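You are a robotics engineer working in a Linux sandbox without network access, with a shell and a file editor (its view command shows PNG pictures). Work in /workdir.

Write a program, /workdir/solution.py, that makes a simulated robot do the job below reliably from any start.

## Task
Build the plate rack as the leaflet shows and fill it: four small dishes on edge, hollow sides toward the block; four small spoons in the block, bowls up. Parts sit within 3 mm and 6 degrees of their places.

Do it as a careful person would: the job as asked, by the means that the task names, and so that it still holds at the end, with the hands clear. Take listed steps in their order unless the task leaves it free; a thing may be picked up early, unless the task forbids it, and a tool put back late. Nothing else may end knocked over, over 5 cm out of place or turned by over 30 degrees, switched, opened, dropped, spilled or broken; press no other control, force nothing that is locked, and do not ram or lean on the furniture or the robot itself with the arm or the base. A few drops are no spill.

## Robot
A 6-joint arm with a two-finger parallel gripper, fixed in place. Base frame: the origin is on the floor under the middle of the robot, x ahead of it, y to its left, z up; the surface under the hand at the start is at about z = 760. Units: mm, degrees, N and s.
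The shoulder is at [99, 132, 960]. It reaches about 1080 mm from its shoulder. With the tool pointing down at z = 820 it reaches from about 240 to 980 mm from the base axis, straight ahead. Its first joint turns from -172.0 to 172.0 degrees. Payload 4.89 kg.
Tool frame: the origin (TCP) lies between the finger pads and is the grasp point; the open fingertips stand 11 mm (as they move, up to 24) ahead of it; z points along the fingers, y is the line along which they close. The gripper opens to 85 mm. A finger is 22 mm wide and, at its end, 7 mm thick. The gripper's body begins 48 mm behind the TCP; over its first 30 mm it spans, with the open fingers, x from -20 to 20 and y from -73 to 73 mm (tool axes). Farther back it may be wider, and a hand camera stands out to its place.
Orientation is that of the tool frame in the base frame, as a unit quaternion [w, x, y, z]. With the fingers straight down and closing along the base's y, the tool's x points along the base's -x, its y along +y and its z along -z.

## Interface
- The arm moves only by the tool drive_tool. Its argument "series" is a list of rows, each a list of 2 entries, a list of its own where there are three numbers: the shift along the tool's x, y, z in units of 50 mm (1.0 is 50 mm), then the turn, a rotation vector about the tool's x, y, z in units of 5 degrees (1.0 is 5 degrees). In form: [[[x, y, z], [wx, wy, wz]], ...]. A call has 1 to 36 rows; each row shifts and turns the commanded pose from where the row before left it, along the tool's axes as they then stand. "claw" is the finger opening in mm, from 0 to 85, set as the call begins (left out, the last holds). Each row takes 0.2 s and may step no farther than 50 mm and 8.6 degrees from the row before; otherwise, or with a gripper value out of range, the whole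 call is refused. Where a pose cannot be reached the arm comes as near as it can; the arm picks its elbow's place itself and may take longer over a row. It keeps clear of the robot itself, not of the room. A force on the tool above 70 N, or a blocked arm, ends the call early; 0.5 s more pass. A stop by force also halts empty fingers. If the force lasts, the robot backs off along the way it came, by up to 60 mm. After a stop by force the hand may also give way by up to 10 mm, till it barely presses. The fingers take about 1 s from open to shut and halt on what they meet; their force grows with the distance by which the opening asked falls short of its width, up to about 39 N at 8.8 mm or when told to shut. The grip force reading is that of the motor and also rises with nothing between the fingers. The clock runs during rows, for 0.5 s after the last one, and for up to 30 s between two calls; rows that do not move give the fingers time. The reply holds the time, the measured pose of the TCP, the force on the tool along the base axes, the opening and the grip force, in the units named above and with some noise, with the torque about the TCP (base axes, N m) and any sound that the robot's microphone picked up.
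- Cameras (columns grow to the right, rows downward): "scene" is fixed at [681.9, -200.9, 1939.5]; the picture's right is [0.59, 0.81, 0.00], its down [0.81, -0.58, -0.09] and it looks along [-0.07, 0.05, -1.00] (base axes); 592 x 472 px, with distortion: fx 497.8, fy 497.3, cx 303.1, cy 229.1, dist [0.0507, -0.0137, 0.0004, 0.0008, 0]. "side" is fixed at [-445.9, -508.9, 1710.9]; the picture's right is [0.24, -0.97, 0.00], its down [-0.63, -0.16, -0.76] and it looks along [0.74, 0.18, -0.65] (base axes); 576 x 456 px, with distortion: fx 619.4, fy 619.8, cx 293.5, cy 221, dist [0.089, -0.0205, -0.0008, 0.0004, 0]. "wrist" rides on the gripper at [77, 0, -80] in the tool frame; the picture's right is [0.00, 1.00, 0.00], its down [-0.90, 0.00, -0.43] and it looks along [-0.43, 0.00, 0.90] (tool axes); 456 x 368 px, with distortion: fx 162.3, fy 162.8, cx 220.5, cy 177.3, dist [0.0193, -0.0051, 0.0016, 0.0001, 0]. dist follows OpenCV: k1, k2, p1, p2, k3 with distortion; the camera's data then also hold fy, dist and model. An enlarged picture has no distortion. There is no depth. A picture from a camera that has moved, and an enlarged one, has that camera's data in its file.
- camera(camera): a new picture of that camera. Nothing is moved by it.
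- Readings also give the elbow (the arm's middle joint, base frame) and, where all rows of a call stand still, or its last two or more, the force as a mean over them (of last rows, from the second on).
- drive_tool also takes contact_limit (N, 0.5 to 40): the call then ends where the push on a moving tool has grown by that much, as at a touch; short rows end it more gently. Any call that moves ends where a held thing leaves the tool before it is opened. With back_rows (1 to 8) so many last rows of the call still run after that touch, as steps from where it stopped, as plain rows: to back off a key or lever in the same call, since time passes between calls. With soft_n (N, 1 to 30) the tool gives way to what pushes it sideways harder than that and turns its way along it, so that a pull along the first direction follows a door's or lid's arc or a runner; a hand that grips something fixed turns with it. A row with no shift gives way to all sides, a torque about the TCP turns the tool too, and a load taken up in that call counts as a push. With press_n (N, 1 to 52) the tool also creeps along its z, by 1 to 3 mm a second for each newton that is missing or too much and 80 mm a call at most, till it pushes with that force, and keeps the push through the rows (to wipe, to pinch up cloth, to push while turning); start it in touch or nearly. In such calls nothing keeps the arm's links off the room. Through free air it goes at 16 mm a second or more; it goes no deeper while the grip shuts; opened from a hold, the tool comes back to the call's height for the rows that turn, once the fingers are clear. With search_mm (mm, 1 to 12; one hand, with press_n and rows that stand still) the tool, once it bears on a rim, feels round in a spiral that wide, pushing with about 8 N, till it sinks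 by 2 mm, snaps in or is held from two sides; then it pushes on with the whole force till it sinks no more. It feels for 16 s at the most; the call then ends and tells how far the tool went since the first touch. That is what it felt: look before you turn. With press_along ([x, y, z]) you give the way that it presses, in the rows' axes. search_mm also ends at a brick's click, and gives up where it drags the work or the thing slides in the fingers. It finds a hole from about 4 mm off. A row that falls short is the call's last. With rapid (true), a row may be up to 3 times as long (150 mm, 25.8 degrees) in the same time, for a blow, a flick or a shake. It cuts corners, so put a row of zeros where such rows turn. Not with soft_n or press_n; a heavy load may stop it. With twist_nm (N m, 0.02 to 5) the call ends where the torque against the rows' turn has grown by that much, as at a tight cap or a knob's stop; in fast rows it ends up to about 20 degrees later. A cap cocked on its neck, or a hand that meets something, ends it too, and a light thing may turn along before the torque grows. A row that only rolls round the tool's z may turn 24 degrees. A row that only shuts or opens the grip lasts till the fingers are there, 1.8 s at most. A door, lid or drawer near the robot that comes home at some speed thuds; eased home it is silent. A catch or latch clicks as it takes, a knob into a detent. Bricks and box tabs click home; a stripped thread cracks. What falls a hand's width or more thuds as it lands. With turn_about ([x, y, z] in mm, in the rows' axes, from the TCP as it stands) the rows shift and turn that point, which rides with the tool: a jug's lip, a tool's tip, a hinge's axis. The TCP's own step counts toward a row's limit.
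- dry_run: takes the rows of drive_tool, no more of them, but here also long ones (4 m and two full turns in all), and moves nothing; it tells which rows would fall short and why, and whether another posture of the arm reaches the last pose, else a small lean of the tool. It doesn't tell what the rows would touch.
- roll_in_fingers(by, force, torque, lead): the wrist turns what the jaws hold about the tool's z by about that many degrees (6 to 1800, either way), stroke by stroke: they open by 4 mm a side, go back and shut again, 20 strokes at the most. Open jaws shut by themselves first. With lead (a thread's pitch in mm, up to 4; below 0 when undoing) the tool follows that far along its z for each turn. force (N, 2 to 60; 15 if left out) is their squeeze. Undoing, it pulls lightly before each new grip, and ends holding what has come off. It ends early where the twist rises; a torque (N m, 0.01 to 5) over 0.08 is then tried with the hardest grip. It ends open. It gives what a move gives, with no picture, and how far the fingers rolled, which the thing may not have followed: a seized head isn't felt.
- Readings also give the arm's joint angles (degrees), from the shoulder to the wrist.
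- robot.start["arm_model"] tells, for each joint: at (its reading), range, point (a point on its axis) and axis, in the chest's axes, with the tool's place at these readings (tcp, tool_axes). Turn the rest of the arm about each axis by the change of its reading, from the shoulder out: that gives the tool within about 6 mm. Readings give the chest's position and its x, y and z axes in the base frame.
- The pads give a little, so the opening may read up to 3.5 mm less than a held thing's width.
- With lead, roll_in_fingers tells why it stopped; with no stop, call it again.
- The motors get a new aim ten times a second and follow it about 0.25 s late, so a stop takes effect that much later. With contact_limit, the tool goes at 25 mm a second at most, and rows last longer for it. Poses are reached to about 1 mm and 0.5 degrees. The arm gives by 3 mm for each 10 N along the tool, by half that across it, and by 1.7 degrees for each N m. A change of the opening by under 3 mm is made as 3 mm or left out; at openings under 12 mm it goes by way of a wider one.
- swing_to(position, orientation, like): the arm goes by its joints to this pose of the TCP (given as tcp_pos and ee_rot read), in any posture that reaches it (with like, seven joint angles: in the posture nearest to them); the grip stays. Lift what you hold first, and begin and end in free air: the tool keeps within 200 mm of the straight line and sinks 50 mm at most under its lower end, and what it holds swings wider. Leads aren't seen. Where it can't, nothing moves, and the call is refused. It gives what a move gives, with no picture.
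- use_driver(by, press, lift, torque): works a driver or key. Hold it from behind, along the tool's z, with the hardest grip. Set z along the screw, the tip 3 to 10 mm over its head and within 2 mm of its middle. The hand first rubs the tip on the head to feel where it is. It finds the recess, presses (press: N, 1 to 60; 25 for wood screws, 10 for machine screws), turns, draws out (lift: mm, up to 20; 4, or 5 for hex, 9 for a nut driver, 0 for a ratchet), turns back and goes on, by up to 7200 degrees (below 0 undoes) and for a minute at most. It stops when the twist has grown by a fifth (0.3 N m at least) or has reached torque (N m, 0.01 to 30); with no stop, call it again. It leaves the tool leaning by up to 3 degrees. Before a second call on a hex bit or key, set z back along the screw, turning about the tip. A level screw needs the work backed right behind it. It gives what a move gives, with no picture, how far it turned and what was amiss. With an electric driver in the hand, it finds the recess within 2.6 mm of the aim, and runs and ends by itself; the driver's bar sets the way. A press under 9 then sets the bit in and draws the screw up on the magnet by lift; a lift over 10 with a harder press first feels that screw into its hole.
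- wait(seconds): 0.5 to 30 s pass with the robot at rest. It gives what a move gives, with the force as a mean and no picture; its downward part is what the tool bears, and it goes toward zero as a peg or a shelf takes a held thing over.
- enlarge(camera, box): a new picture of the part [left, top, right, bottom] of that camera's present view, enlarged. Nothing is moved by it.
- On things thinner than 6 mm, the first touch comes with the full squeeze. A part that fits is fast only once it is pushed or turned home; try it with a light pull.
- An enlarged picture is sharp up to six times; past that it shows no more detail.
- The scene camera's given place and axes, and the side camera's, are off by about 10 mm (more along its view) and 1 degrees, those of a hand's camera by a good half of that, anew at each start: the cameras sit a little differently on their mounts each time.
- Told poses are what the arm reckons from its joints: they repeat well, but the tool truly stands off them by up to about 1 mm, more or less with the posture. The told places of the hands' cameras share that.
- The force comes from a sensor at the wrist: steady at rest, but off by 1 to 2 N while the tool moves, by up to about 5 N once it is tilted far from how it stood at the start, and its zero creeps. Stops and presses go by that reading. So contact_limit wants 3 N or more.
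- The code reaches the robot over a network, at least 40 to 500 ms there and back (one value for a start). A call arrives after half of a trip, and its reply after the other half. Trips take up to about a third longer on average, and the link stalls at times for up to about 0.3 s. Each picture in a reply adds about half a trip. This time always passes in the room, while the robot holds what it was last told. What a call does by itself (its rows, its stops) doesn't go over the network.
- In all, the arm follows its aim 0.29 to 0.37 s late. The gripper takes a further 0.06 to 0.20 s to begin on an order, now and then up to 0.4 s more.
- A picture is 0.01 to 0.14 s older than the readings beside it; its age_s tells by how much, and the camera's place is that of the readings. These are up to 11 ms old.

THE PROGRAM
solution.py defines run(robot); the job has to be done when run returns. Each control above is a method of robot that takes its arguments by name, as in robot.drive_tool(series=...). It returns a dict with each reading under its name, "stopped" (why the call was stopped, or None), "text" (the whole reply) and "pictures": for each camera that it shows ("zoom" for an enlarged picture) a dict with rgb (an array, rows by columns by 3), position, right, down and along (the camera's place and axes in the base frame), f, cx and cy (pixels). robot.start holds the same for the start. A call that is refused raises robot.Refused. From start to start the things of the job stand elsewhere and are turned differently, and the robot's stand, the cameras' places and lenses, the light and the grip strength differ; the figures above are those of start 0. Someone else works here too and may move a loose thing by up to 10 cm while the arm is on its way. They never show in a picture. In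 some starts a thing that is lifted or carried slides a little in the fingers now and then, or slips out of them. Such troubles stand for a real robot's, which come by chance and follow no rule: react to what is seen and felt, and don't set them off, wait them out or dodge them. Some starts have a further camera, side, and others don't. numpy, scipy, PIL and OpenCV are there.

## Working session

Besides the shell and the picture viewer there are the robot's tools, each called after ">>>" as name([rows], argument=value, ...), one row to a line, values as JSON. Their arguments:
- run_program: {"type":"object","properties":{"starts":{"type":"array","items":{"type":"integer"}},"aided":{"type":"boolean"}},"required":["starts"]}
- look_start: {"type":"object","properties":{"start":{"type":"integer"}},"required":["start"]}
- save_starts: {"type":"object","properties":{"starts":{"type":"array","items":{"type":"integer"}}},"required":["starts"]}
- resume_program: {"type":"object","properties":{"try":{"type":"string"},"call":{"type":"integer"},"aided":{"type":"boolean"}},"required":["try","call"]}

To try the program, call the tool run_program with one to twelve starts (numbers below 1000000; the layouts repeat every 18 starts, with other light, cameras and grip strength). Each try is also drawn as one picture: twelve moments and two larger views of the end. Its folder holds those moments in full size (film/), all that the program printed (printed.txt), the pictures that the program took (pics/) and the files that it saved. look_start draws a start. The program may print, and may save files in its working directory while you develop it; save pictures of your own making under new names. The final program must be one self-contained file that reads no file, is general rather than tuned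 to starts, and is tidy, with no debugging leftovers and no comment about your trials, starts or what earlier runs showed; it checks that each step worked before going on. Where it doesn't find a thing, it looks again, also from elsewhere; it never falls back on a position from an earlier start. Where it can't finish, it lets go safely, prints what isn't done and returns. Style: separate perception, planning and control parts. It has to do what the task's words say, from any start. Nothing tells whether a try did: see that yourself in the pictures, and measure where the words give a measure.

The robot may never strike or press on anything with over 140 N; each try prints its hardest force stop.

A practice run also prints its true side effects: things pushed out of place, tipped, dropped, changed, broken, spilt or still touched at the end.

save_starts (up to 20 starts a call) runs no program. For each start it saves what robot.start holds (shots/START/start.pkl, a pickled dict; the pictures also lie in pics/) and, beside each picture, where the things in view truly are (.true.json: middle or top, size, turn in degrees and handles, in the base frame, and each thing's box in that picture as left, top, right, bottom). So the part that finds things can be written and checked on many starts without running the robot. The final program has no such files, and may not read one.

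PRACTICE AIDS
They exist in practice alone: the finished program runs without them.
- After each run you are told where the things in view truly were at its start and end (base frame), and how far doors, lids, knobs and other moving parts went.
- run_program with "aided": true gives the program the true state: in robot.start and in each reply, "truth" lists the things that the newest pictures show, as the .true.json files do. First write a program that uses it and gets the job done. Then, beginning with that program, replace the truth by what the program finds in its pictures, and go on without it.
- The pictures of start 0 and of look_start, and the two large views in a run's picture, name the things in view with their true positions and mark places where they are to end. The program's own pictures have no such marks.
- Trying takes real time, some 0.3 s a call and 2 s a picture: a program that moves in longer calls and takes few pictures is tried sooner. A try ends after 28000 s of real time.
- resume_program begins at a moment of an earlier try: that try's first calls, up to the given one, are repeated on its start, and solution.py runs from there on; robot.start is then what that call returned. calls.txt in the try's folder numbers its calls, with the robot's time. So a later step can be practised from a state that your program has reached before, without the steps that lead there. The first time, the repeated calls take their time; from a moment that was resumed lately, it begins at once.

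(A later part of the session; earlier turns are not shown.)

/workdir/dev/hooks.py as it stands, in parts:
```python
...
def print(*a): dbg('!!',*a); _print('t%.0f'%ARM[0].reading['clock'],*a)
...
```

>>> run_program(starts=[111,112,113,114,115,116,117,118,119,120,121,122])

```text
start 111: the program ran to its end; ended at 1501 s after 973 calls; force stops 0; side effects: none; picture: runs/054_start111/film.png
truly, at the start (base frame, mm): plate rack base middle [544.0, -233.0, 776.0], turned -135.0 degrees; wire divider middle [394.0, -384.0, 833.0], turned -135.0 degrees; wire divider middle [371.0, -407.0, 833.0], turned -135.0 degrees; wire divider middle [348.0, -429.0, 833.0], turned -135.0 degrees; wire divider middle [326.0, -452.0, 833.0], turned -135.0 degrees; wire divider middle [303.0, -475.0, 833.0], turned -135.0 degrees; small steel dish middle [811.0, 118.0, 777.0], turned 46.0 degrees; small steel dish middle [696.0, -1.0, 777.0], turned 46.0 degrees; small steel dish middle [986.0, -35.0, 777.0], turned -113.0 degrees; small steel dish middle [838.0, -145.0, 777.0], turned 53.0 degrees; spoon block middle [342.0, -253.0, 796.0], turned -66.0 degrees; small steel spoon middle [248.0, -464.0, 778.0], turned -135.0 degrees; small steel spoon middle [225.0, -487.0, 778.0], turned -135.0 degrees; small steel spoon middle [202.0, -509.0, 778.0], turned -135.0 degrees; small steel spoon middle [180.0, -532.0, 778.0], turned -135.0 degrees; plate rack leaflet middle [626.0, -413.0, 893.0], turned -135.0 degrees
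truly, at the end (base frame, mm): plate rack base middle [545.0, -233.0, 776.0], turned -135.0 degrees; wire divider middle [636.0, -143.0, 831.0], turned -135.0 degrees; wire divider middle [614.0, -165.0, 831.0], turned -135.0 degrees; wire divider middle [593.0, -186.0, 831.0], turned -135.0 degrees; wire divider middle [572.0, -207.0, 831.0], turned -135.0 degrees; wire divider middle [546.0, -232.0, 831.0], turned -135.0 degrees; small steel dish middle [606.0, -173.0, 849.0], turned -43.0 degrees; small steel dish middle [562.0, -214.0, 849.0], turned -42.0 degrees; small steel dish middle [627.0, -151.0, 849.0], turned 137.0 degrees; small steel dish middle [583.0, -193.0, 849.0], turned -38.0 degrees; spoon block middle [481.0, -297.0, 810.0], turned -135.0 degrees; small steel spoon middle [515.0, -331.0, 864.0], turned -135.0 degrees; small steel spoon middle [493.0, -310.0, 864.0], turned -135.0 degrees; small steel spoon middle [470.0, -285.0, 864.0], turned -135.0 degrees; small steel spoon middle [449.0, -263.0, 864.0], turned -135.0 degrees; plate rack leaflet middle [626.0, -413.0, 893.0], turned -135.0 degrees

start 112: the program ran to its end; ended at 2300 s after 1341 calls; force stops 0; side effects: none; picture: runs/054_start112/film.png
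truly, at the start (base frame, mm): plate rack base middle [651.0, -339.0, 776.0], turned -135.0 degrees; wire divider middle [500.0, -490.0, 833.0], turned -135.0 degrees; wire divider middle [477.0, -513.0, 833.0], turned -135.0 degrees; wire divider middle [454.0, -536.0, 833.0], turned -135.0 degrees; wire divider middle [432.0, -558.0, 833.0], turned -135.0 degrees; wire divider middle [409.0, -581.0, 833.0], turned -135.0 degrees; small steel dish middle [926.0, 21.0, 777.0], turned 43.0 degrees; small steel dish middle [804.0, -92.0, 777.0], turned 43.0 degrees; small steel dish middle [1085.0, -74.0, 777.0], turned -145.0 degrees; small steel dish middle [957.0, -231.0, 777.0], turned 52.0 degrees; spoon block middle [491.0, -296.0, 790.0], turned 101.0 degrees; small steel spoon middle [354.0, -570.0, 778.0], turned -135.0 degrees; small steel spoon middle [331.0, -593.0, 778.0], turned -135.0 degrees; small steel spoon middle [308.0, -615.0, 778.0], turned -135.0 degrees; small steel spoon middle [286.0, -638.0, 778.0], turned -135.0 degrees; small blue board middle [385.0, -548.0, 771.0], turned -135.0 degrees
truly, at the end (base frame, mm): plate rack base middle [650.0, -339.0, 776.0], turned -135.0 degrees; wire divider middle [741.0, -249.0, 831.0], turned -135.0 degrees; wire divider middle [719.0, -270.0, 831.0], turned -135.0 degrees; wire divider middle [698.0, -291.0, 831.0], turned -135.0 degrees; wire divider middle [677.0, -312.0, 831.0], turned -135.0 degrees; wire divider middle [653.0, -336.0, 831.0], turned -135.0 degrees; small steel dish middle [711.0, -278.0, 849.0], turned -42.0 degrees; small steel dish middle [667.0, -319.0, 850.0], turned -42.0 degrees; small steel dish middle [732.0, -258.0, 849.0], turned 134.0 degrees; small steel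 dish middle [690.0, -300.0, 849.0], turned -45.0 degrees; spoon block middle [586.0, -403.0, 810.0], turned 45.0 degrees; small steel spoon middle [620.0, -438.0, 864.0], turned -135.0 degrees; small steel spoon middle [599.0, -416.0, 864.0], turned -135.0 degrees; small steel spoon middle [579.0, -394.0, 864.0], turned -135.0 degrees; small steel spoon middle [554.0, -370.0, 864.0], turned -135.0 degrees; plate rack leaflet middle [732.0, -520.0, 893.0], turned -135.0 degrees
Divider: the arm was stopped: stopped in row 22: the held thing left the tool; the commanded pose is now the measured one.
Dish: it is no longer where it was seen.

start 113: the program ran to its end; ended at 1560 s after 1041 calls; force stops 0; side effects: none; picture: runs/054_start113/film.png
truly, at the start (base frame, mm): plate rack base middle [644.0, -330.0, 776.0], turned -137.0 degrees; wire divider middle [500.0, -490.0, 833.0], turned -135.0 degrees; wire divider middle [477.0, -513.0, 833.0], turned -135.0 degrees; wire divider middle [454.0, -536.0, 833.0], turned -135.0 degrees; wire divider middle [432.0, -558.0, 833.0], turned -135.0 degrees; wire divider middle [409.0, -581.0, 833.0], turned -135.0 degrees; small steel dish middle [929.0, 10.0, 777.0], turned 46.0 degrees; small steel dish middle [814.0, -109.0, 777.0], turned 46.0 degrees; small steel dish middle [1048.0, -105.0, 777.0], turned 46.0 degrees; small steel dish middle [985.0, -289.0, 776.0], turned -141.0 degrees; spoon block middle [381.0, -416.0, 798.0], turned 162.0 degrees; small steel spoon middle [354.0, -570.0, 778.0], turned -135.0 degrees; small steel spoon middle [331.0, -593.0, 778.0], turned -135.0 degrees; small steel spoon middle [308.0, -615.0, 778.0], turned -135.0 degrees; small steel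 spoon middle [286.0, -638.0, 778.0], turned -135.0 degrees; small blue board middle [385.0, -548.0, 771.0], turned -135.0 degrees
truly, at the end (base frame, mm): plate rack base middle [645.0, -332.0, 776.0], turned -136.0 degrees; wire divider middle [738.0, -243.0, 831.0], turned -136.0 degrees; wire divider middle [716.0, -264.0, 831.0], turned -136.0 degrees; wire divider middle [694.0, -285.0, 831.0], turned -136.0 degrees; wire divider middle [673.0, -306.0, 831.0], turned -136.0 degrees; wire divider middle [647.0, -330.0, 831.0], turned -136.0 degrees; small steel dish middle [707.0, -271.0, 849.0], turned -43.0 degrees; small steel dish middle [666.0, -315.0, 850.0], turned -42.0 degrees; small steel dish middle [728.0, -250.0, 849.0], turned -46.0 degrees; small steel dish middle [685.0, -291.0, 850.0], turned 135.0 degrees; spoon block middle [581.0, -394.0, 810.0], turned -136.0 degrees; small steel spoon middle [612.0, -428.0, 864.0], turned -136.0 degrees; small steel spoon middle [593.0, -407.0, 864.0], turned -136.0 degrees; small steel spoon middle [572.0, -385.0, 864.0], turned -136.0 degrees; small steel spoon middle [551.0, -362.0, 864.0], turned -137.0 degrees; plate rack leaflet middle [732.0, -520.0, 893.0], turned -135.0 degrees

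start 114: the program ran to its end; ended at 3212 s after 2368 calls; force stops 0; side effects: none; picture: runs/054_start114/film.png
truly, at the start (base frame, mm): plate rack base middle [509.0, -269.0, 776.0], turned -135.0 degrees; wire divider middle [358.0, -420.0, 833.0], turned -135.0 degrees; wire divider middle [336.0, -442.0, 833.0], turned -135.0 degrees; wire divider middle [313.0, -465.0, 833.0], turned -135.0 degrees; wire divider middle [290.0, -487.0, 833.0], turned -135.0 degrees; wire divider middle [268.0, -510.0, 833.0], turned -135.0 degrees; small steel dish middle [765.0, 74.0, 777.0], turned 45.0 degrees; small steel dish middle [648.0, -44.0, 777.0], turned 45.0 degrees; small steel dish middle [938.0, -47.0, 777.0], turned 80.0 degrees; small steel dish middle [798.0, -208.0, 777.0], turned -124.0 degrees; spoon block middle [344.0, -240.0, 790.0], turned 110.0 degrees; small steel spoon middle [212.0, -499.0, 778.0], turned -135.0 degrees; small steel spoon middle [190.0, -522.0, 778.0], turned -135.0 degrees; small steel spoon middle [167.0, -545.0, 778.0], turned -135.0 degrees; small steel spoon middle [144.0, -567.0, 778.0], turned -135.0 degrees; small blue board middle [244.0, -477.0, 771.0], turned -135.0 degrees
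truly, at the end (base frame, mm): plate rack base middle [509.0, -269.0, 776.0], turned -136.0 degrees; wire divider middle [599.0, -181.0, 831.0], turned -136.0 degrees; wire divider middle [580.0, -200.0, 831.0], turned -136.0 degrees; wire divider middle [558.0, -221.0, 831.0], turned -136.0 degrees; wire divider middle [537.0, -242.0, 831.0], turned -136.0 degrees; wire divider middle [513.0, -265.0, 831.0], turned -136.0 degrees; small steel dish middle [570.0, -208.0, 849.0], turned -44.0 degrees; small steel dish middle [527.0, -249.0, 850.0], turned -43.0 degrees; small steel dish middle [765.0, -231.0, 777.0], turned 102.0 degrees; small steel dish middle [549.0, -229.0, 849.0], turned 140.0 degrees; spoon block middle [445.0, -331.0, 810.0], turned 44.0 degrees; small steel spoon middle [212.0, -499.0, 778.0], turned -135.0 degrees; small steel spoon middle [190.0, -522.0, 778.0], turned -135.0 degrees; small steel spoon middle [167.0, -545.0, 778.0], turned -135.0 degrees; small steel spoon middle [144.0, -567.0, 778.0], turned -135.0 degrees; large blue board middle [771.0, -62.0, 764.0], turned -134.0 degrees
Dish: it has left the fingers.
Dish: the dish is not seen in the fingers.
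Dish: the dish is not seen in the fingers.
Dish: the dish is not seen in the fingers.
Dish: the arm was stopped: stopped in row 13: the held thing left the tool; the commanded pose is now the measured one.
Dish: the fingers met something beside it.
Dish: the fingers met something beside it.
Dish: the fingers met something beside it.
Dish: the fingers met something beside it.
Dish: the fingers met something beside it.
Dish: the fingers met something beside it.
Dish: the fingers met something beside it.
Dish: the fingers met something beside it.
Dish: the fingers met something beside it.
Dish: the fingers met something beside it.
Dish: one is not where it was seen.
Not done, since a dish could not be set in. Not on the rack: 1 x dish, 4 x spoon.

start 115: the program ran to its end; ended at 1508 s after 926 calls; force stops 0; side effects: none; picture: runs/054_start115/film.png
truly, at the start (base frame, mm): plate rack base middle [580.0, -269.0, 776.0], turned -135.0 degrees; wire divider middle [429.0, -420.0, 833.0], turned -135.0 degrees; wire divider middle [406.0, -442.0, 833.0], turned -135.0 degrees; wire divider middle [384.0, -465.0, 833.0], turned -135.0 degrees; wire divider middle [361.0, -487.0, 833.0], turned -135.0 degrees; wire divider middle [338.0, -510.0, 833.0], turned -135.0 degrees; small steel dish middle [852.0, 81.0, 777.0], turned 40.0 degrees; small steel dish middle [724.0, -25.0, 777.0], turned 40.0 degrees; small steel dish middle [1025.0, -77.0, 777.0], turned -34.0 degrees; small steel dish middle [831.0, -152.0, 777.0], turned 40.0 degrees; spoon block middle [315.0, -332.0, 798.0], turned -64.0 degrees; small steel spoon middle [283.0, -499.0, 778.0], turned -135.0 degrees; small steel spoon middle [260.0, -522.0, 778.0],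 turned -135.0 degrees; small steel spoon middle [238.0, -545.0, 778.0], turned -135.0 degrees; small steel spoon middle [215.0, -567.0, 778.0], turned -135.0 degrees; small blue board middle [315.0, -477.0, 771.0], turned -135.0 degrees
truly, at the end (base frame, mm): plate rack base middle [580.0, -269.0, 776.0], turned -136.0 degrees; wire divider middle [671.0, -179.0, 831.0], turned -136.0 degrees; wire divider middle [650.0, -200.0, 831.0], turned -136.0 degrees; wire divider middle [628.0, -221.0, 831.0], turned -136.0 degrees; wire divider middle [607.0, -242.0, 831.0], turned -136.0 degrees; wire divider middle [582.0, -268.0, 831.0], turned -136.0 degrees; small steel dish middle [643.0, -210.0, 850.0], turned -43.0 degrees; small steel dish middle [622.0, -231.0, 850.0], turned -44.0 degrees; small steel dish middle [663.0, -188.0, 849.0], turned -65.0 degrees; small steel dish middle [598.0, -249.0, 849.0], turned -39.0 degrees; spoon block middle [516.0, -332.0, 810.0], turned 44.0 degrees; small steel spoon middle [547.0, -364.0, 864.0], turned -136.0 degrees; small steel spoon middle [528.0, -345.0, 864.0], turned -136.0 degrees; small steel spoon middle [508.0, -323.0, 864.0], turned -136.0 degrees; small steel spoon middle [487.0, -303.0, 864.0], turned -136.0 degrees; plate rack leaflet middle [661.0, -449.0, 893.0], turned -135.0 degrees

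start 116: the program ran to its end; ended at 1564 s after 977 calls; force stops 0; side effects: none; picture: runs/054_start116/film.png
truly, at the start (base frame, mm): plate rack base middle [615.0, -163.0, 776.0], turned -135.0 degrees; wire divider middle [464.0, -314.0, 833.0], turned -135.0 degrees; wire divider middle [442.0, -336.0, 833.0], turned -135.0 degrees; wire divider middle [419.0, -359.0, 833.0], turned -135.0 degrees; wire divider middle [396.0, -381.0, 833.0], turned -135.0 degrees; wire divider middle [374.0, -404.0, 833.0], turned -135.0 degrees; small steel dish middle [880.0, 183.0, 777.0], turned 45.0 degrees; small steel dish middle [762.0, 67.0, 777.0], turned 45.0 degrees; small steel dish middle [1053.0, 85.0, 777.0], turned 61.0 degrees; small steel dish middle [878.0, -51.0, 777.0], turned 45.0 degrees; spoon block middle [463.0, -136.0, 790.0], turned -38.0 degrees; small steel spoon middle [318.0, -393.0, 778.0], turned -135.0 degrees; small steel spoon middle [296.0, -416.0, 778.0], turned -135.0 degrees; small steel spoon middle [273.0, -439.0, 778.0], turned -135.0 degrees; small steel spoon middle [250.0, -461.0, 778.0], turned -135.0 degrees; small blue board middle [350.0, -371.0, 771.0], turned -135.0 degrees
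truly, at the end (base frame, mm): plate rack base middle [620.0, -163.0, 776.0], turned -135.0 degrees; wire divider middle [710.0, -72.0, 831.0], turned -135.0 degrees; wire divider middle [689.0, -94.0, 831.0], turned -135.0 degrees; wire divider middle [668.0, -115.0, 831.0], turned -135.0 degrees; wire divider middle [647.0, -136.0, 831.0], turned -135.0 degrees; wire divider middle [623.0, -159.0, 831.0], turned -135.0 degrees; small steel dish middle [681.0, -102.0, 849.0], turned -43.0 degrees; small steel dish middle [637.0, -143.0, 850.0], turned -42.0 degrees; small steel dish middle [701.0, -80.0, 849.0], turned -45.0 degrees; small steel dish middle [658.0, -122.0, 850.0], turned -43.0 degrees; spoon block middle [556.0, -227.0, 810.0], turned 45.0 degrees; small steel spoon middle [591.0, -261.0, 864.0], turned -135.0 degrees; small steel spoon middle [568.0, -240.0, 864.0], turned -135.0 degrees; small steel spoon middle [547.0, -217.0, 864.0], turned -135.0 degrees; small steel spoon middle [526.0, -198.0, 864.0], turned -135.0 degrees; plate rack leaflet middle [718.0, -324.0, 893.0], turned -135.0 degrees

start 117: the program ran to its end; ended at 2323 s after 1630 calls; force stops 0; side effects: none; picture: runs/054_start117/film.png
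truly, at the start (base frame, mm): plate rack base middle [686.0, -304.0, 776.0], turned -135.0 degrees; wire divider middle [535.0, -455.0, 833.0], turned -135.0 degrees; wire divider middle [512.0, -478.0, 833.0], turned -135.0 degrees; wire divider middle [490.0, -500.0, 833.0], turned -135.0 degrees; wire divider middle [467.0, -523.0, 833.0], turned -135.0 degrees; wire divider middle [445.0, -545.0, 833.0], turned -135.0 degrees; small steel dish middle [912.0, 56.0, 777.0], turned 50.0 degrees; small steel dish middle [806.0, -71.0, 777.0], turned 50.0 degrees; small steel dish middle [1120.0, -11.0, 776.0], turned 9.0 degrees; small steel dish middle [933.0, -178.0, 777.0], turned 50.0 degrees; spoon block middle [622.0, -162.0, 790.0], turned 96.0 degrees; small steel spoon middle [389.0, -535.0, 778.0], turned -135.0 degrees; small steel spoon middle [366.0, -557.0, 778.0], turned -135.0 degrees; small steel spoon middle [344.0, -580.0, 778.0], turned -135.0 degrees; small steel spoon middle [321.0, -603.0, 778.0], turned -135.0 degrees
truly, at the end (base frame, mm): plate rack base middle [685.0, -303.0, 776.0], turned -135.0 degrees; wire divider middle [776.0, -213.0, 831.0], turned -135.0 degrees; wire divider middle [755.0, -234.0, 831.0], turned -135.0 degrees; wire divider middle [734.0, -256.0, 831.0], turned -135.0 degrees; wire divider middle [712.0, -277.0, 831.0], turned -135.0 degrees; wire divider middle [689.0, -300.0, 831.0], turned -135.0 degrees; small steel dish middle [747.0, -242.0, 849.0], turned -42.0 degrees; small steel dish middle [704.0, -285.0, 849.0], turned -42.0 degrees; small steel dish middle [768.0, -221.0, 849.0], turned -72.0 degrees; small steel dish middle [724.0, -262.0, 850.0], turned -44.0 degrees; spoon block middle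 [621.0, -367.0, 810.0], turned 45.0 degrees; small steel spoon middle [657.0, -401.0, 864.0], turned -135.0 degrees; small steel spoon middle [635.0, -380.0, 864.0], turned -135.0 degrees; small steel spoon middle [614.0, -359.0, 864.0], turned -135.0 degrees; small steel spoon middle [592.0, -338.0, 864.0], turned -135.0 degrees; plate rack leaflet middle [767.0, -484.0, 893.0], turned -135.0 degrees
Dish: it is no longer where it was seen.
Spoon: it does not go in.
Spoon: it does not go in.
Spoon: the spoon is not seen in the fingers.

start 118: the program ran to its end; ended at 1412 s after 966 calls; force stops 0; side effects: none; picture: runs/054_start118/film.png
truly, at the start (base frame, mm): plate rack base middle [509.0, -269.0, 776.0], turned -135.0 degrees; wire divider middle [358.0, -420.0, 833.0], turned -135.0 degrees; wire divider middle [336.0, -442.0, 833.0], turned -135.0 degrees; wire divider middle [313.0, -465.0, 833.0], turned -135.0 degrees; wire divider middle [290.0, -487.0, 833.0], turned -135.0 degrees; wire divider middle [268.0, -510.0, 833.0], turned -135.0 degrees; small steel dish middle [794.0, 83.0, 777.0], turned 39.0 degrees; small steel dish middle [665.0, -22.0, 777.0], turned 39.0 degrees; small steel dish middle [924.0, -37.0, 777.0], turned -50.0 degrees; small steel dish middle [770.0, -150.0, 777.0], turned 39.0 degrees; spoon block middle [365.0, -206.0, 790.0], turned 169.0 degrees; small steel spoon middle [212.0, -499.0, 778.0], turned -135.0 degrees; small steel spoon middle [190.0, -522.0, 778.0], turned -135.0 degrees; small steel spoon middle [167.0, -545.0, 778.0], turned -135.0 degrees; small steel spoon middle [144.0, -567.0, 778.0], turned -135.0 degrees; large blue board middle [782.0, -34.0, 764.0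], turned -141.0 degrees
truly, at the end (base frame, mm): plate rack base middle [509.0, -269.0, 776.0], turned -135.0 degrees; wire divider middle [600.0, -179.0, 831.0], turned -135.0 degrees; wire divider middle [579.0, -200.0, 831.0], turned -135.0 degrees; wire divider middle [558.0, -221.0, 831.0], turned -135.0 degrees; wire divider middle [536.0, -242.0, 831.0], turned -135.0 degrees; wire divider middle [511.0, -267.0, 831.0], turned -135.0 degrees; small steel dish middle [569.0, -207.0, 850.0], turned -44.0 degrees; small steel dish middle [551.0, -231.0, 850.0], turned -43.0 degrees; small steel dish middle [593.0, -189.0, 850.0], turned -52.0 degrees; small steel dish middle [528.0, -252.0, 849.0], turned -43.0 degrees; spoon block middle [445.0, -331.0, 810.0], turned -135.0 degrees; small steel spoon middle [475.0, -363.0, 864.0], turned -135.0 degrees; small steel spoon middle [458.0, -345.0, 864.0], turned -135.0 degrees; small steel spoon middle [437.0, -323.0, 864.0], turned -135.0 degrees; small steel spoon middle [414.0, -300.0, 864.0], turned -135.0 degrees; plate rack leaflet middle [590.0, -449.0, 893.0], turned -135.0 degrees

start 119: the program ran to its end; ended at 1910 s after 1063 calls; force stops 0; side effects: none; picture: runs/054_start119/film.png
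truly, at the start (base frame, mm): plate rack base middle [613.0, -225.0, 776.0], turned -136.0 degrees; wire divider middle [464.0, -384.0, 833.0], turned -135.0 degrees; wire divider middle [442.0, -407.0, 833.0], turned -135.0 degrees; wire divider middle [419.0, -429.0, 833.0], turned -135.0 degrees; wire divider middle [396.0, -452.0, 833.0], turned -135.0 degrees; wire divider middle [374.0, -475.0, 833.0], turned -135.0 degrees; small steel dish middle [876.0, 110.0, 777.0], turned 46.0 degrees; small steel dish middle [762.0, -11.0, 777.0], turned 46.0 degrees; small steel dish middle [1046.0, 17.0, 777.0], turned 62.0 degrees; small steel dish middle [923.0, -149.0, 777.0], turned 174.0 degrees; spoon block middle [404.0, -267.0, 797.0], turned 132.0 degrees; small steel spoon middle [318.0, -464.0, 778.0], turned -135.0 degrees; small steel spoon middle [296.0, -487.0, 778.0], turned -135.0 degrees; small steel spoon middle [273.0, -509.0, 778.0], turned -135.0 degrees; small steel spoon middle [250.0, -532.0, 778.0], turned -135.0 degrees; small blue board middle [350.0, -442.0, 771.0], turned -135.0 degrees
truly, at the end (base frame, mm): plate rack base middle [612.0, -224.0, 776.0], turned -137.0 degrees; wire divider middle [706.0, -136.0, 831.0], turned -137.0 degrees; wire divider middle [684.0, -157.0, 831.0], turned -137.0 degrees; wire divider middle [662.0, -178.0, 831.0], turned -137.0 degrees; wire divider middle [640.0, -198.0, 831.0], turned -137.0 degrees; wire divider middle [616.0, -221.0, 831.0], turned -137.0 degrees; small steel dish middle [674.0, -164.0, 850.0], turned -43.0 degrees; small steel dish middle [630.0, -205.0, 849.0], turned -43.0 degrees; small steel dish middle [697.0, -145.0, 850.0], turned -46.0 degrees; small steel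 dish middle [655.0, -187.0, 850.0], turned 133.0 degrees; spoon block middle [547.0, -286.0, 810.0], turned -137.0 degrees; small steel spoon middle [577.0, -318.0, 864.0], turned -137.0 degrees; small steel spoon middle [557.0, -296.0, 864.0], turned -137.0 degrees; small steel spoon middle [538.0, -278.0, 864.0], turned -137.0 degrees; small steel spoon middle [515.0, -252.0, 864.0], turned -137.0 degrees; plate rack leaflet middle [696.0, -413.0, 893.0], turned -135.0 degrees

start 120: the program ran to its end; ended at 1732 s after 1263 calls; force stops 0; side effects: none; picture: runs/054_start120/film.png
truly, at the start (base frame, mm): plate rack base middle [452.0, -272.0, 776.0], turned -130.0 degrees; wire divider middle [323.0, -455.0, 833.0], turned -135.0 degrees; wire divider middle [300.0, -478.0, 833.0], turned -135.0 degrees; wire divider middle [278.0, -500.0, 833.0], turned -135.0 degrees; wire divider middle [255.0, -523.0, 833.0], turned -135.0 degrees; wire divider middle [232.0, -545.0, 833.0], turned -135.0 degrees; small steel dish middle [767.0, 39.0, 777.0], turned 44.0 degrees; small steel dish middle [647.0, -76.0, 777.0], turned 44.0 degrees; small steel dish middle [890.0, -91.0, 777.0], turned 44.0 degrees; small steel dish middle [762.0, -195.0, 777.0], turned 44.0 degrees; spoon block middle [216.0, -383.0, 798.0], turned -36.0 degrees; small steel spoon middle [177.0, -535.0, 778.0], turned -135.0 degrees; small steel spoon middle [154.0, -557.0, 778.0], turned -135.0 degrees; small steel spoon middle [131.0, -580.0, 778.0], turned -135.0 degrees; small steel spoon middle [109.0, -603.0, 778.0], turned -135.0 degrees; large blue board middle [765.0, -78.0, 764.0], turned -136.0 degrees
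truly, at the end (base frame, mm): plate rack base middle [452.0, -272.0, 776.0], turned -131.0 degrees; wire divider middle [535.0, -175.0, 831.0], turned -131.0 degrees; wire divider middle [516.0, -198.0, 831.0], turned -131.0 degrees; wire divider middle [496.0, -221.0, 831.0], turned -131.0 degrees; wire divider middle [453.0, -270.0, 831.0], turned 49.0 degrees; wire divider middle [477.0, -243.0, 831.0], turned -131.0 degrees; small steel dish middle [507.0, -206.0, 849.0], turned -39.0 degrees; small steel dish middle [467.0, -250.0, 850.0], turned -38.0 degrees; small steel dish middle [525.0, -182.0, 850.0], turned -37.0 degrees; small steel dish middle [488.0, -229.0, 849.0], turned -34.0 degrees; spoon block middle [393.0, -340.0, 810.0], turned 50.0 degrees; small steel spoon middle [430.0, -372.0, 864.0], turned -130.0 degrees; small steel spoon middle [403.0, -350.0, 864.0], turned -131.0 degrees; small steel spoon middle [383.0, -332.0, 864.0], turned -130.0 degrees; small steel spoon middle [360.0, -313.0, 864.0], turned -130.0 degrees; plate rack leaflet middle [574.0, -472.0, 893.0], turned -135.0 degrees
Divider: the arm was stopped: stopped in row 18: the held thing left the tool; the commanded pose is now the measured one.

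start 121: the program ran to its end; ended at 2195 s after 1415 calls; force stops 0; side effects: none; picture: runs/054_start121/film.png
truly, at the start (base frame, mm): plate rack base middle [638.0, -245.0, 776.0], turned -140.0 degrees; wire divider middle [500.0, -420.0, 833.0], turned -135.0 degrees; wire divider middle [477.0, -442.0, 833.0], turned -135.0 degrees; wire divider middle [454.0, -465.0, 833.0], turned -135.0 degrees; wire divider middle [432.0, -487.0, 833.0], turned -135.0 degrees; wire divider middle [409.0, -510.0, 833.0], turned -135.0 degrees; small steel dish middle [935.0, 93.0, 777.0], turned 39.0 degrees; small steel dish middle [806.0, -12.0, 777.0], turned 39.0 degrees; small steel dish middle [1101.0, -13.0, 777.0], turned -35.0 degrees; small steel dish middle [911.0, -140.0, 777.0], turned 39.0 degrees; spoon block middle [357.0, -366.0, 798.0], turned -90.0 degrees; small steel spoon middle [354.0, -499.0, 778.0], turned -135.0 degrees; small steel spoon middle [331.0, -522.0, 778.0], turned -135.0 degrees; small steel spoon middle [308.0, -545.0, 778.0], turned -135.0 degrees; small steel spoon middle [286.0, -567.0, 778.0], turned -135.0 degrees; small blue board middle [385.0, -477.0, 771.0], turned -135.0 degrees
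truly, at the end (base frame, mm): plate rack base middle [638.0, -246.0, 776.0], turned -141.0 degrees; wire divider middle [737.0, -165.0, 831.0], turned -141.0 degrees; wire divider middle [714.0, -184.0, 831.0], turned -141.0 degrees; wire divider middle [691.0, -203.0, 831.0], turned -141.0 degrees; wire divider middle [668.0, -222.0, 831.0], turned -141.0 degrees; wire divider middle [641.0, -244.0, 831.0], turned -141.0 degrees; small steel dish middle [703.0, -189.0, 850.0], turned -49.0 degrees; small steel dish middle [659.0, -229.0, 849.0], turned -47.0 degrees; small steel dish middle [728.0, -172.0, 849.0], turned -70.0 degrees; small steel dish middle [683.0, -212.0, 849.0], turned -51.0 degrees; spoon block middle [569.0, -303.0, 810.0], turned -140.0 degrees; small steel spoon middle [600.0, -340.0, 864.0], turned -140.0 degrees; small steel spoon middle [580.0, -317.0, 864.0], turned -140.0 degrees; small steel spoon middle [562.0, -294.0, 864.0], turned -140.0 degrees; small steel spoon middle [543.0, -271.0, 864.0], turned -140.0 degrees; plate rack leaflet middle [732.0, -449.0, 893.0], turned -135.0 degrees
Divider: the arm was stopped: stopped in row 25: the held thing left the tool; the commanded pose is now the measured one.
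Dish: the arm was stopped: stopped in row 11: the held thing left the tool; the commanded pose is now the measured one.
Spoon: the arm was stopped: stopped in row 20: the held thing left the tool; the commanded pose is now the measured one.

start 122: the program ran to its end; ended at 1520 s after 961 calls; force stops 0; side effects: none; picture: runs/054_start122/film.png
truly, at the start (base frame, mm): plate rack base middle [571.0, -263.0, 776.0], turned -138.0 degrees; wire divider middle [429.0, -420.0, 833.0], turned -135.0 degrees; wire divider middle [406.0, -442.0, 833.0], turned -135.0 degrees; wire divider middle [384.0, -465.0, 833.0], turned -135.0 degrees; wire divider middle [361.0, -487.0, 833.0], turned -135.0 degrees; wire divider middle [338.0, -510.0, 833.0], turned -135.0 degrees; small steel dish middle [825.0, 89.0, 777.0], turned 49.0 degrees; small steel dish middle [717.0, -37.0, 777.0], turned 49.0 degrees; small steel dish middle [1008.0, 22.0, 777.0], turned -136.0 degrees; small steel dish middle [843.0, -145.0, 777.0], turned 49.0 degrees; spoon block middle [332.0, -323.0, 798.0], turned -40.0 degrees; small steel spoon middle [283.0, -499.0, 778.0], turned -135.0 degrees; small steel spoon middle [260.0, -522.0, 778.0], turned -135.0 degrees; small steel spoon middle [238.0, -545.0, 778.0], turned -135.0 degrees; small steel spoon middle [215.0, -567.0, 778.0], turned -135.0 degrees; plate rack leaflet middle [661.0, -449.0, 893.0], turned -135.0 degrees
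truly, at the end (base frame, mm): plate rack base middle [571.0, -264.0, 776.0], turned -139.0 degrees; wire divider middle [667.0, -179.0, 831.0], turned -139.0 degrees; wire divider middle [645.0, -199.0, 831.0], turned -139.0 degrees; wire divider middle [622.0, -219.0, 831.0], turned -139.0 degrees; wire divider middle [600.0, -239.0, 831.0], turned -139.0 degrees; wire divider middle [575.0, -261.0, 831.0], turned -139.0 degrees; small steel dish middle [636.0, -206.0, 849.0], turned -46.0 degrees; small steel dish middle [591.0, -246.0, 849.0], turned -46.0 degrees; small steel dish middle [657.0, -185.0, 850.0], turned 131.0 degrees; small steel dish middle [614.0, -227.0, 849.0], turned -42.0 degrees; spoon block middle [503.0, -323.0, 810.0], turned 41.0 degrees; small steel spoon middle [535.0, -360.0, 864.0], turned -139.0 degrees; small steel spoon middle [514.0, -336.0, 864.0], turned -139.0 degrees; small steel spoon middle [496.0, -314.0, 864.0], turned -139.0 degrees; small steel spoon middle [474.0, -289.0, 864.0], turned -138.0 degrees; plate rack leaflet middle [661.0, -449.0, 893.0], turned -135.0 degrees
```

```bash
cd /workdir; cat dev/seq.py; ls runs/054_start114/film | head -20; ls runs/054_start114/pics | wc -l
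```

```text
"""dev/seq.py RUN t0 t1 [width] : montage of a try's own pictures"""
import sys,glob,cv2,numpy as np,os
run,t0,t1=sys.argv[1],float(sys.argv[2]),float(sys.argv[3]); w=int(sys.argv[4]) if len(sys.argv)>4 else 260
T={int(l.split()[0]):float(l.split()[1]) for l in open(f'/workdir/runs/{run}/calls.txt') if l.split()[0].isdigit()}
ims=[]
for f in sorted(glob.glob(f'/workdir/runs/{run}/pics/*zoom.png'),key=lambda f:int(os.path.basename(f).split('_')[0])):
    n=int(os.path.basename(f).split('_')[0])
    if t0<=T.get(n,-1)<=t1:
        im=cv2.imread(f); s=w/max(im.shape[:2]); im=cv2.resize(im,None,fx=s,fy=s,interpolation=cv2.INTER_AREA)
        c=np.zeros((int(w*.85),w,3),np.uint8); im=im[:c.shape[0]]; c[:im.shape[0],:im.shape[1]]=im; cv2.putText(c,f'{n} t{T[n]:.0f}',(3,14),0,.45,(0,255,255),1,cv2.LINE_AA); ims.append(c)
cols=1560//w; ims+=[ims[0]*0]*(-len(ims)%cols)
cv2.imwrite('/workdir/pics/a.png',np.vstack([np.hstack(ims[i:i+cols]) for i in range(0,len(ims),cols)])); print(len(ims))
00_0s.png
01_79s.png
02_148s.png
03_302s.png
04_579s.png
05_799s.png
06_1098s.png
07_1352s.png
08_1856s.png
09_2530s.png
10_2809s.png
11_3212s.png
1008
```

View /workdir/runs/054_start114/film.png

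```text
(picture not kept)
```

```bash
cd /workdir && awk '{print $1,$2,$4,$5,$6,$7,$8}' runs/054_start114/calls.txt | awk '$2>1085 && $2<1420' | grep -c . ; sed -n '700,704p' runs/054_start114/calls.txt; ls runs/054_start114/pics | head -5; python3 dev/seq.py 054_start114 1130 1330 220
```

```text
241
700 959.0 s drive_tool
701 959.1 s enlarge
702 959.4 s dry_run
703 966.7 s drive_tool
704 967.6 s drive_tool
000_scene.json
000_scene.png
000_side.json
000_side.png
000_wrist.json
28
```

View /workdir/pics/a.png

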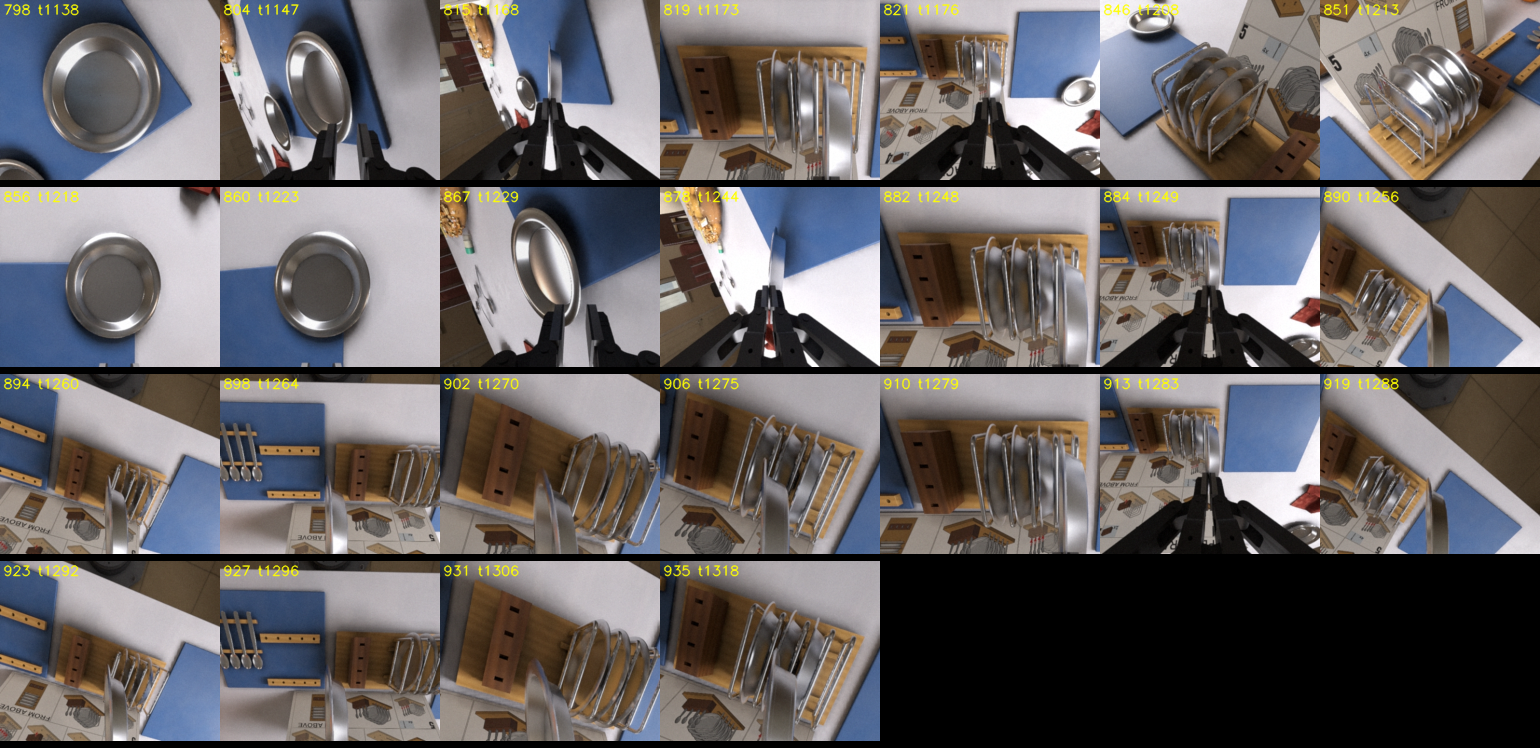

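```bash
cd /workdir && python3 dev/seq.py 054_start114 1330 1720 195 && python3 - <<'EOF'
import cv2,numpy as np
ims=[cv2.imread(f'/workdir/runs/054_start114/pics/{n}_zoom.png') for n in (821,878,884,913)]
print([i.shape for i in ims])
cv2.imwrite('/workdir/pics/b.png',np.vstack([np.hstack([cv2.resize(i,None,fx=1.6,fy=1.6) for i in ims[k:k+2]]) for k in (0,2)]))
EOF
cat runs/054_start114/pics/884_zoom.json
```

```text
72
[(373, 456, 3), (373, 456, 3), (373, 456, 3), (373, 456, 3)]
{"position": [534.5, -138.6, 1148.4], "right": [0.7125, 0.7017, 0.0034], "down": [0.6333, -0.6452, 0.4274], "along": [0.3021, -0.3024, -0.904], "f": 216.2, "cx": 222.0, "cy": 172.3, "age_s": 0.083}
```

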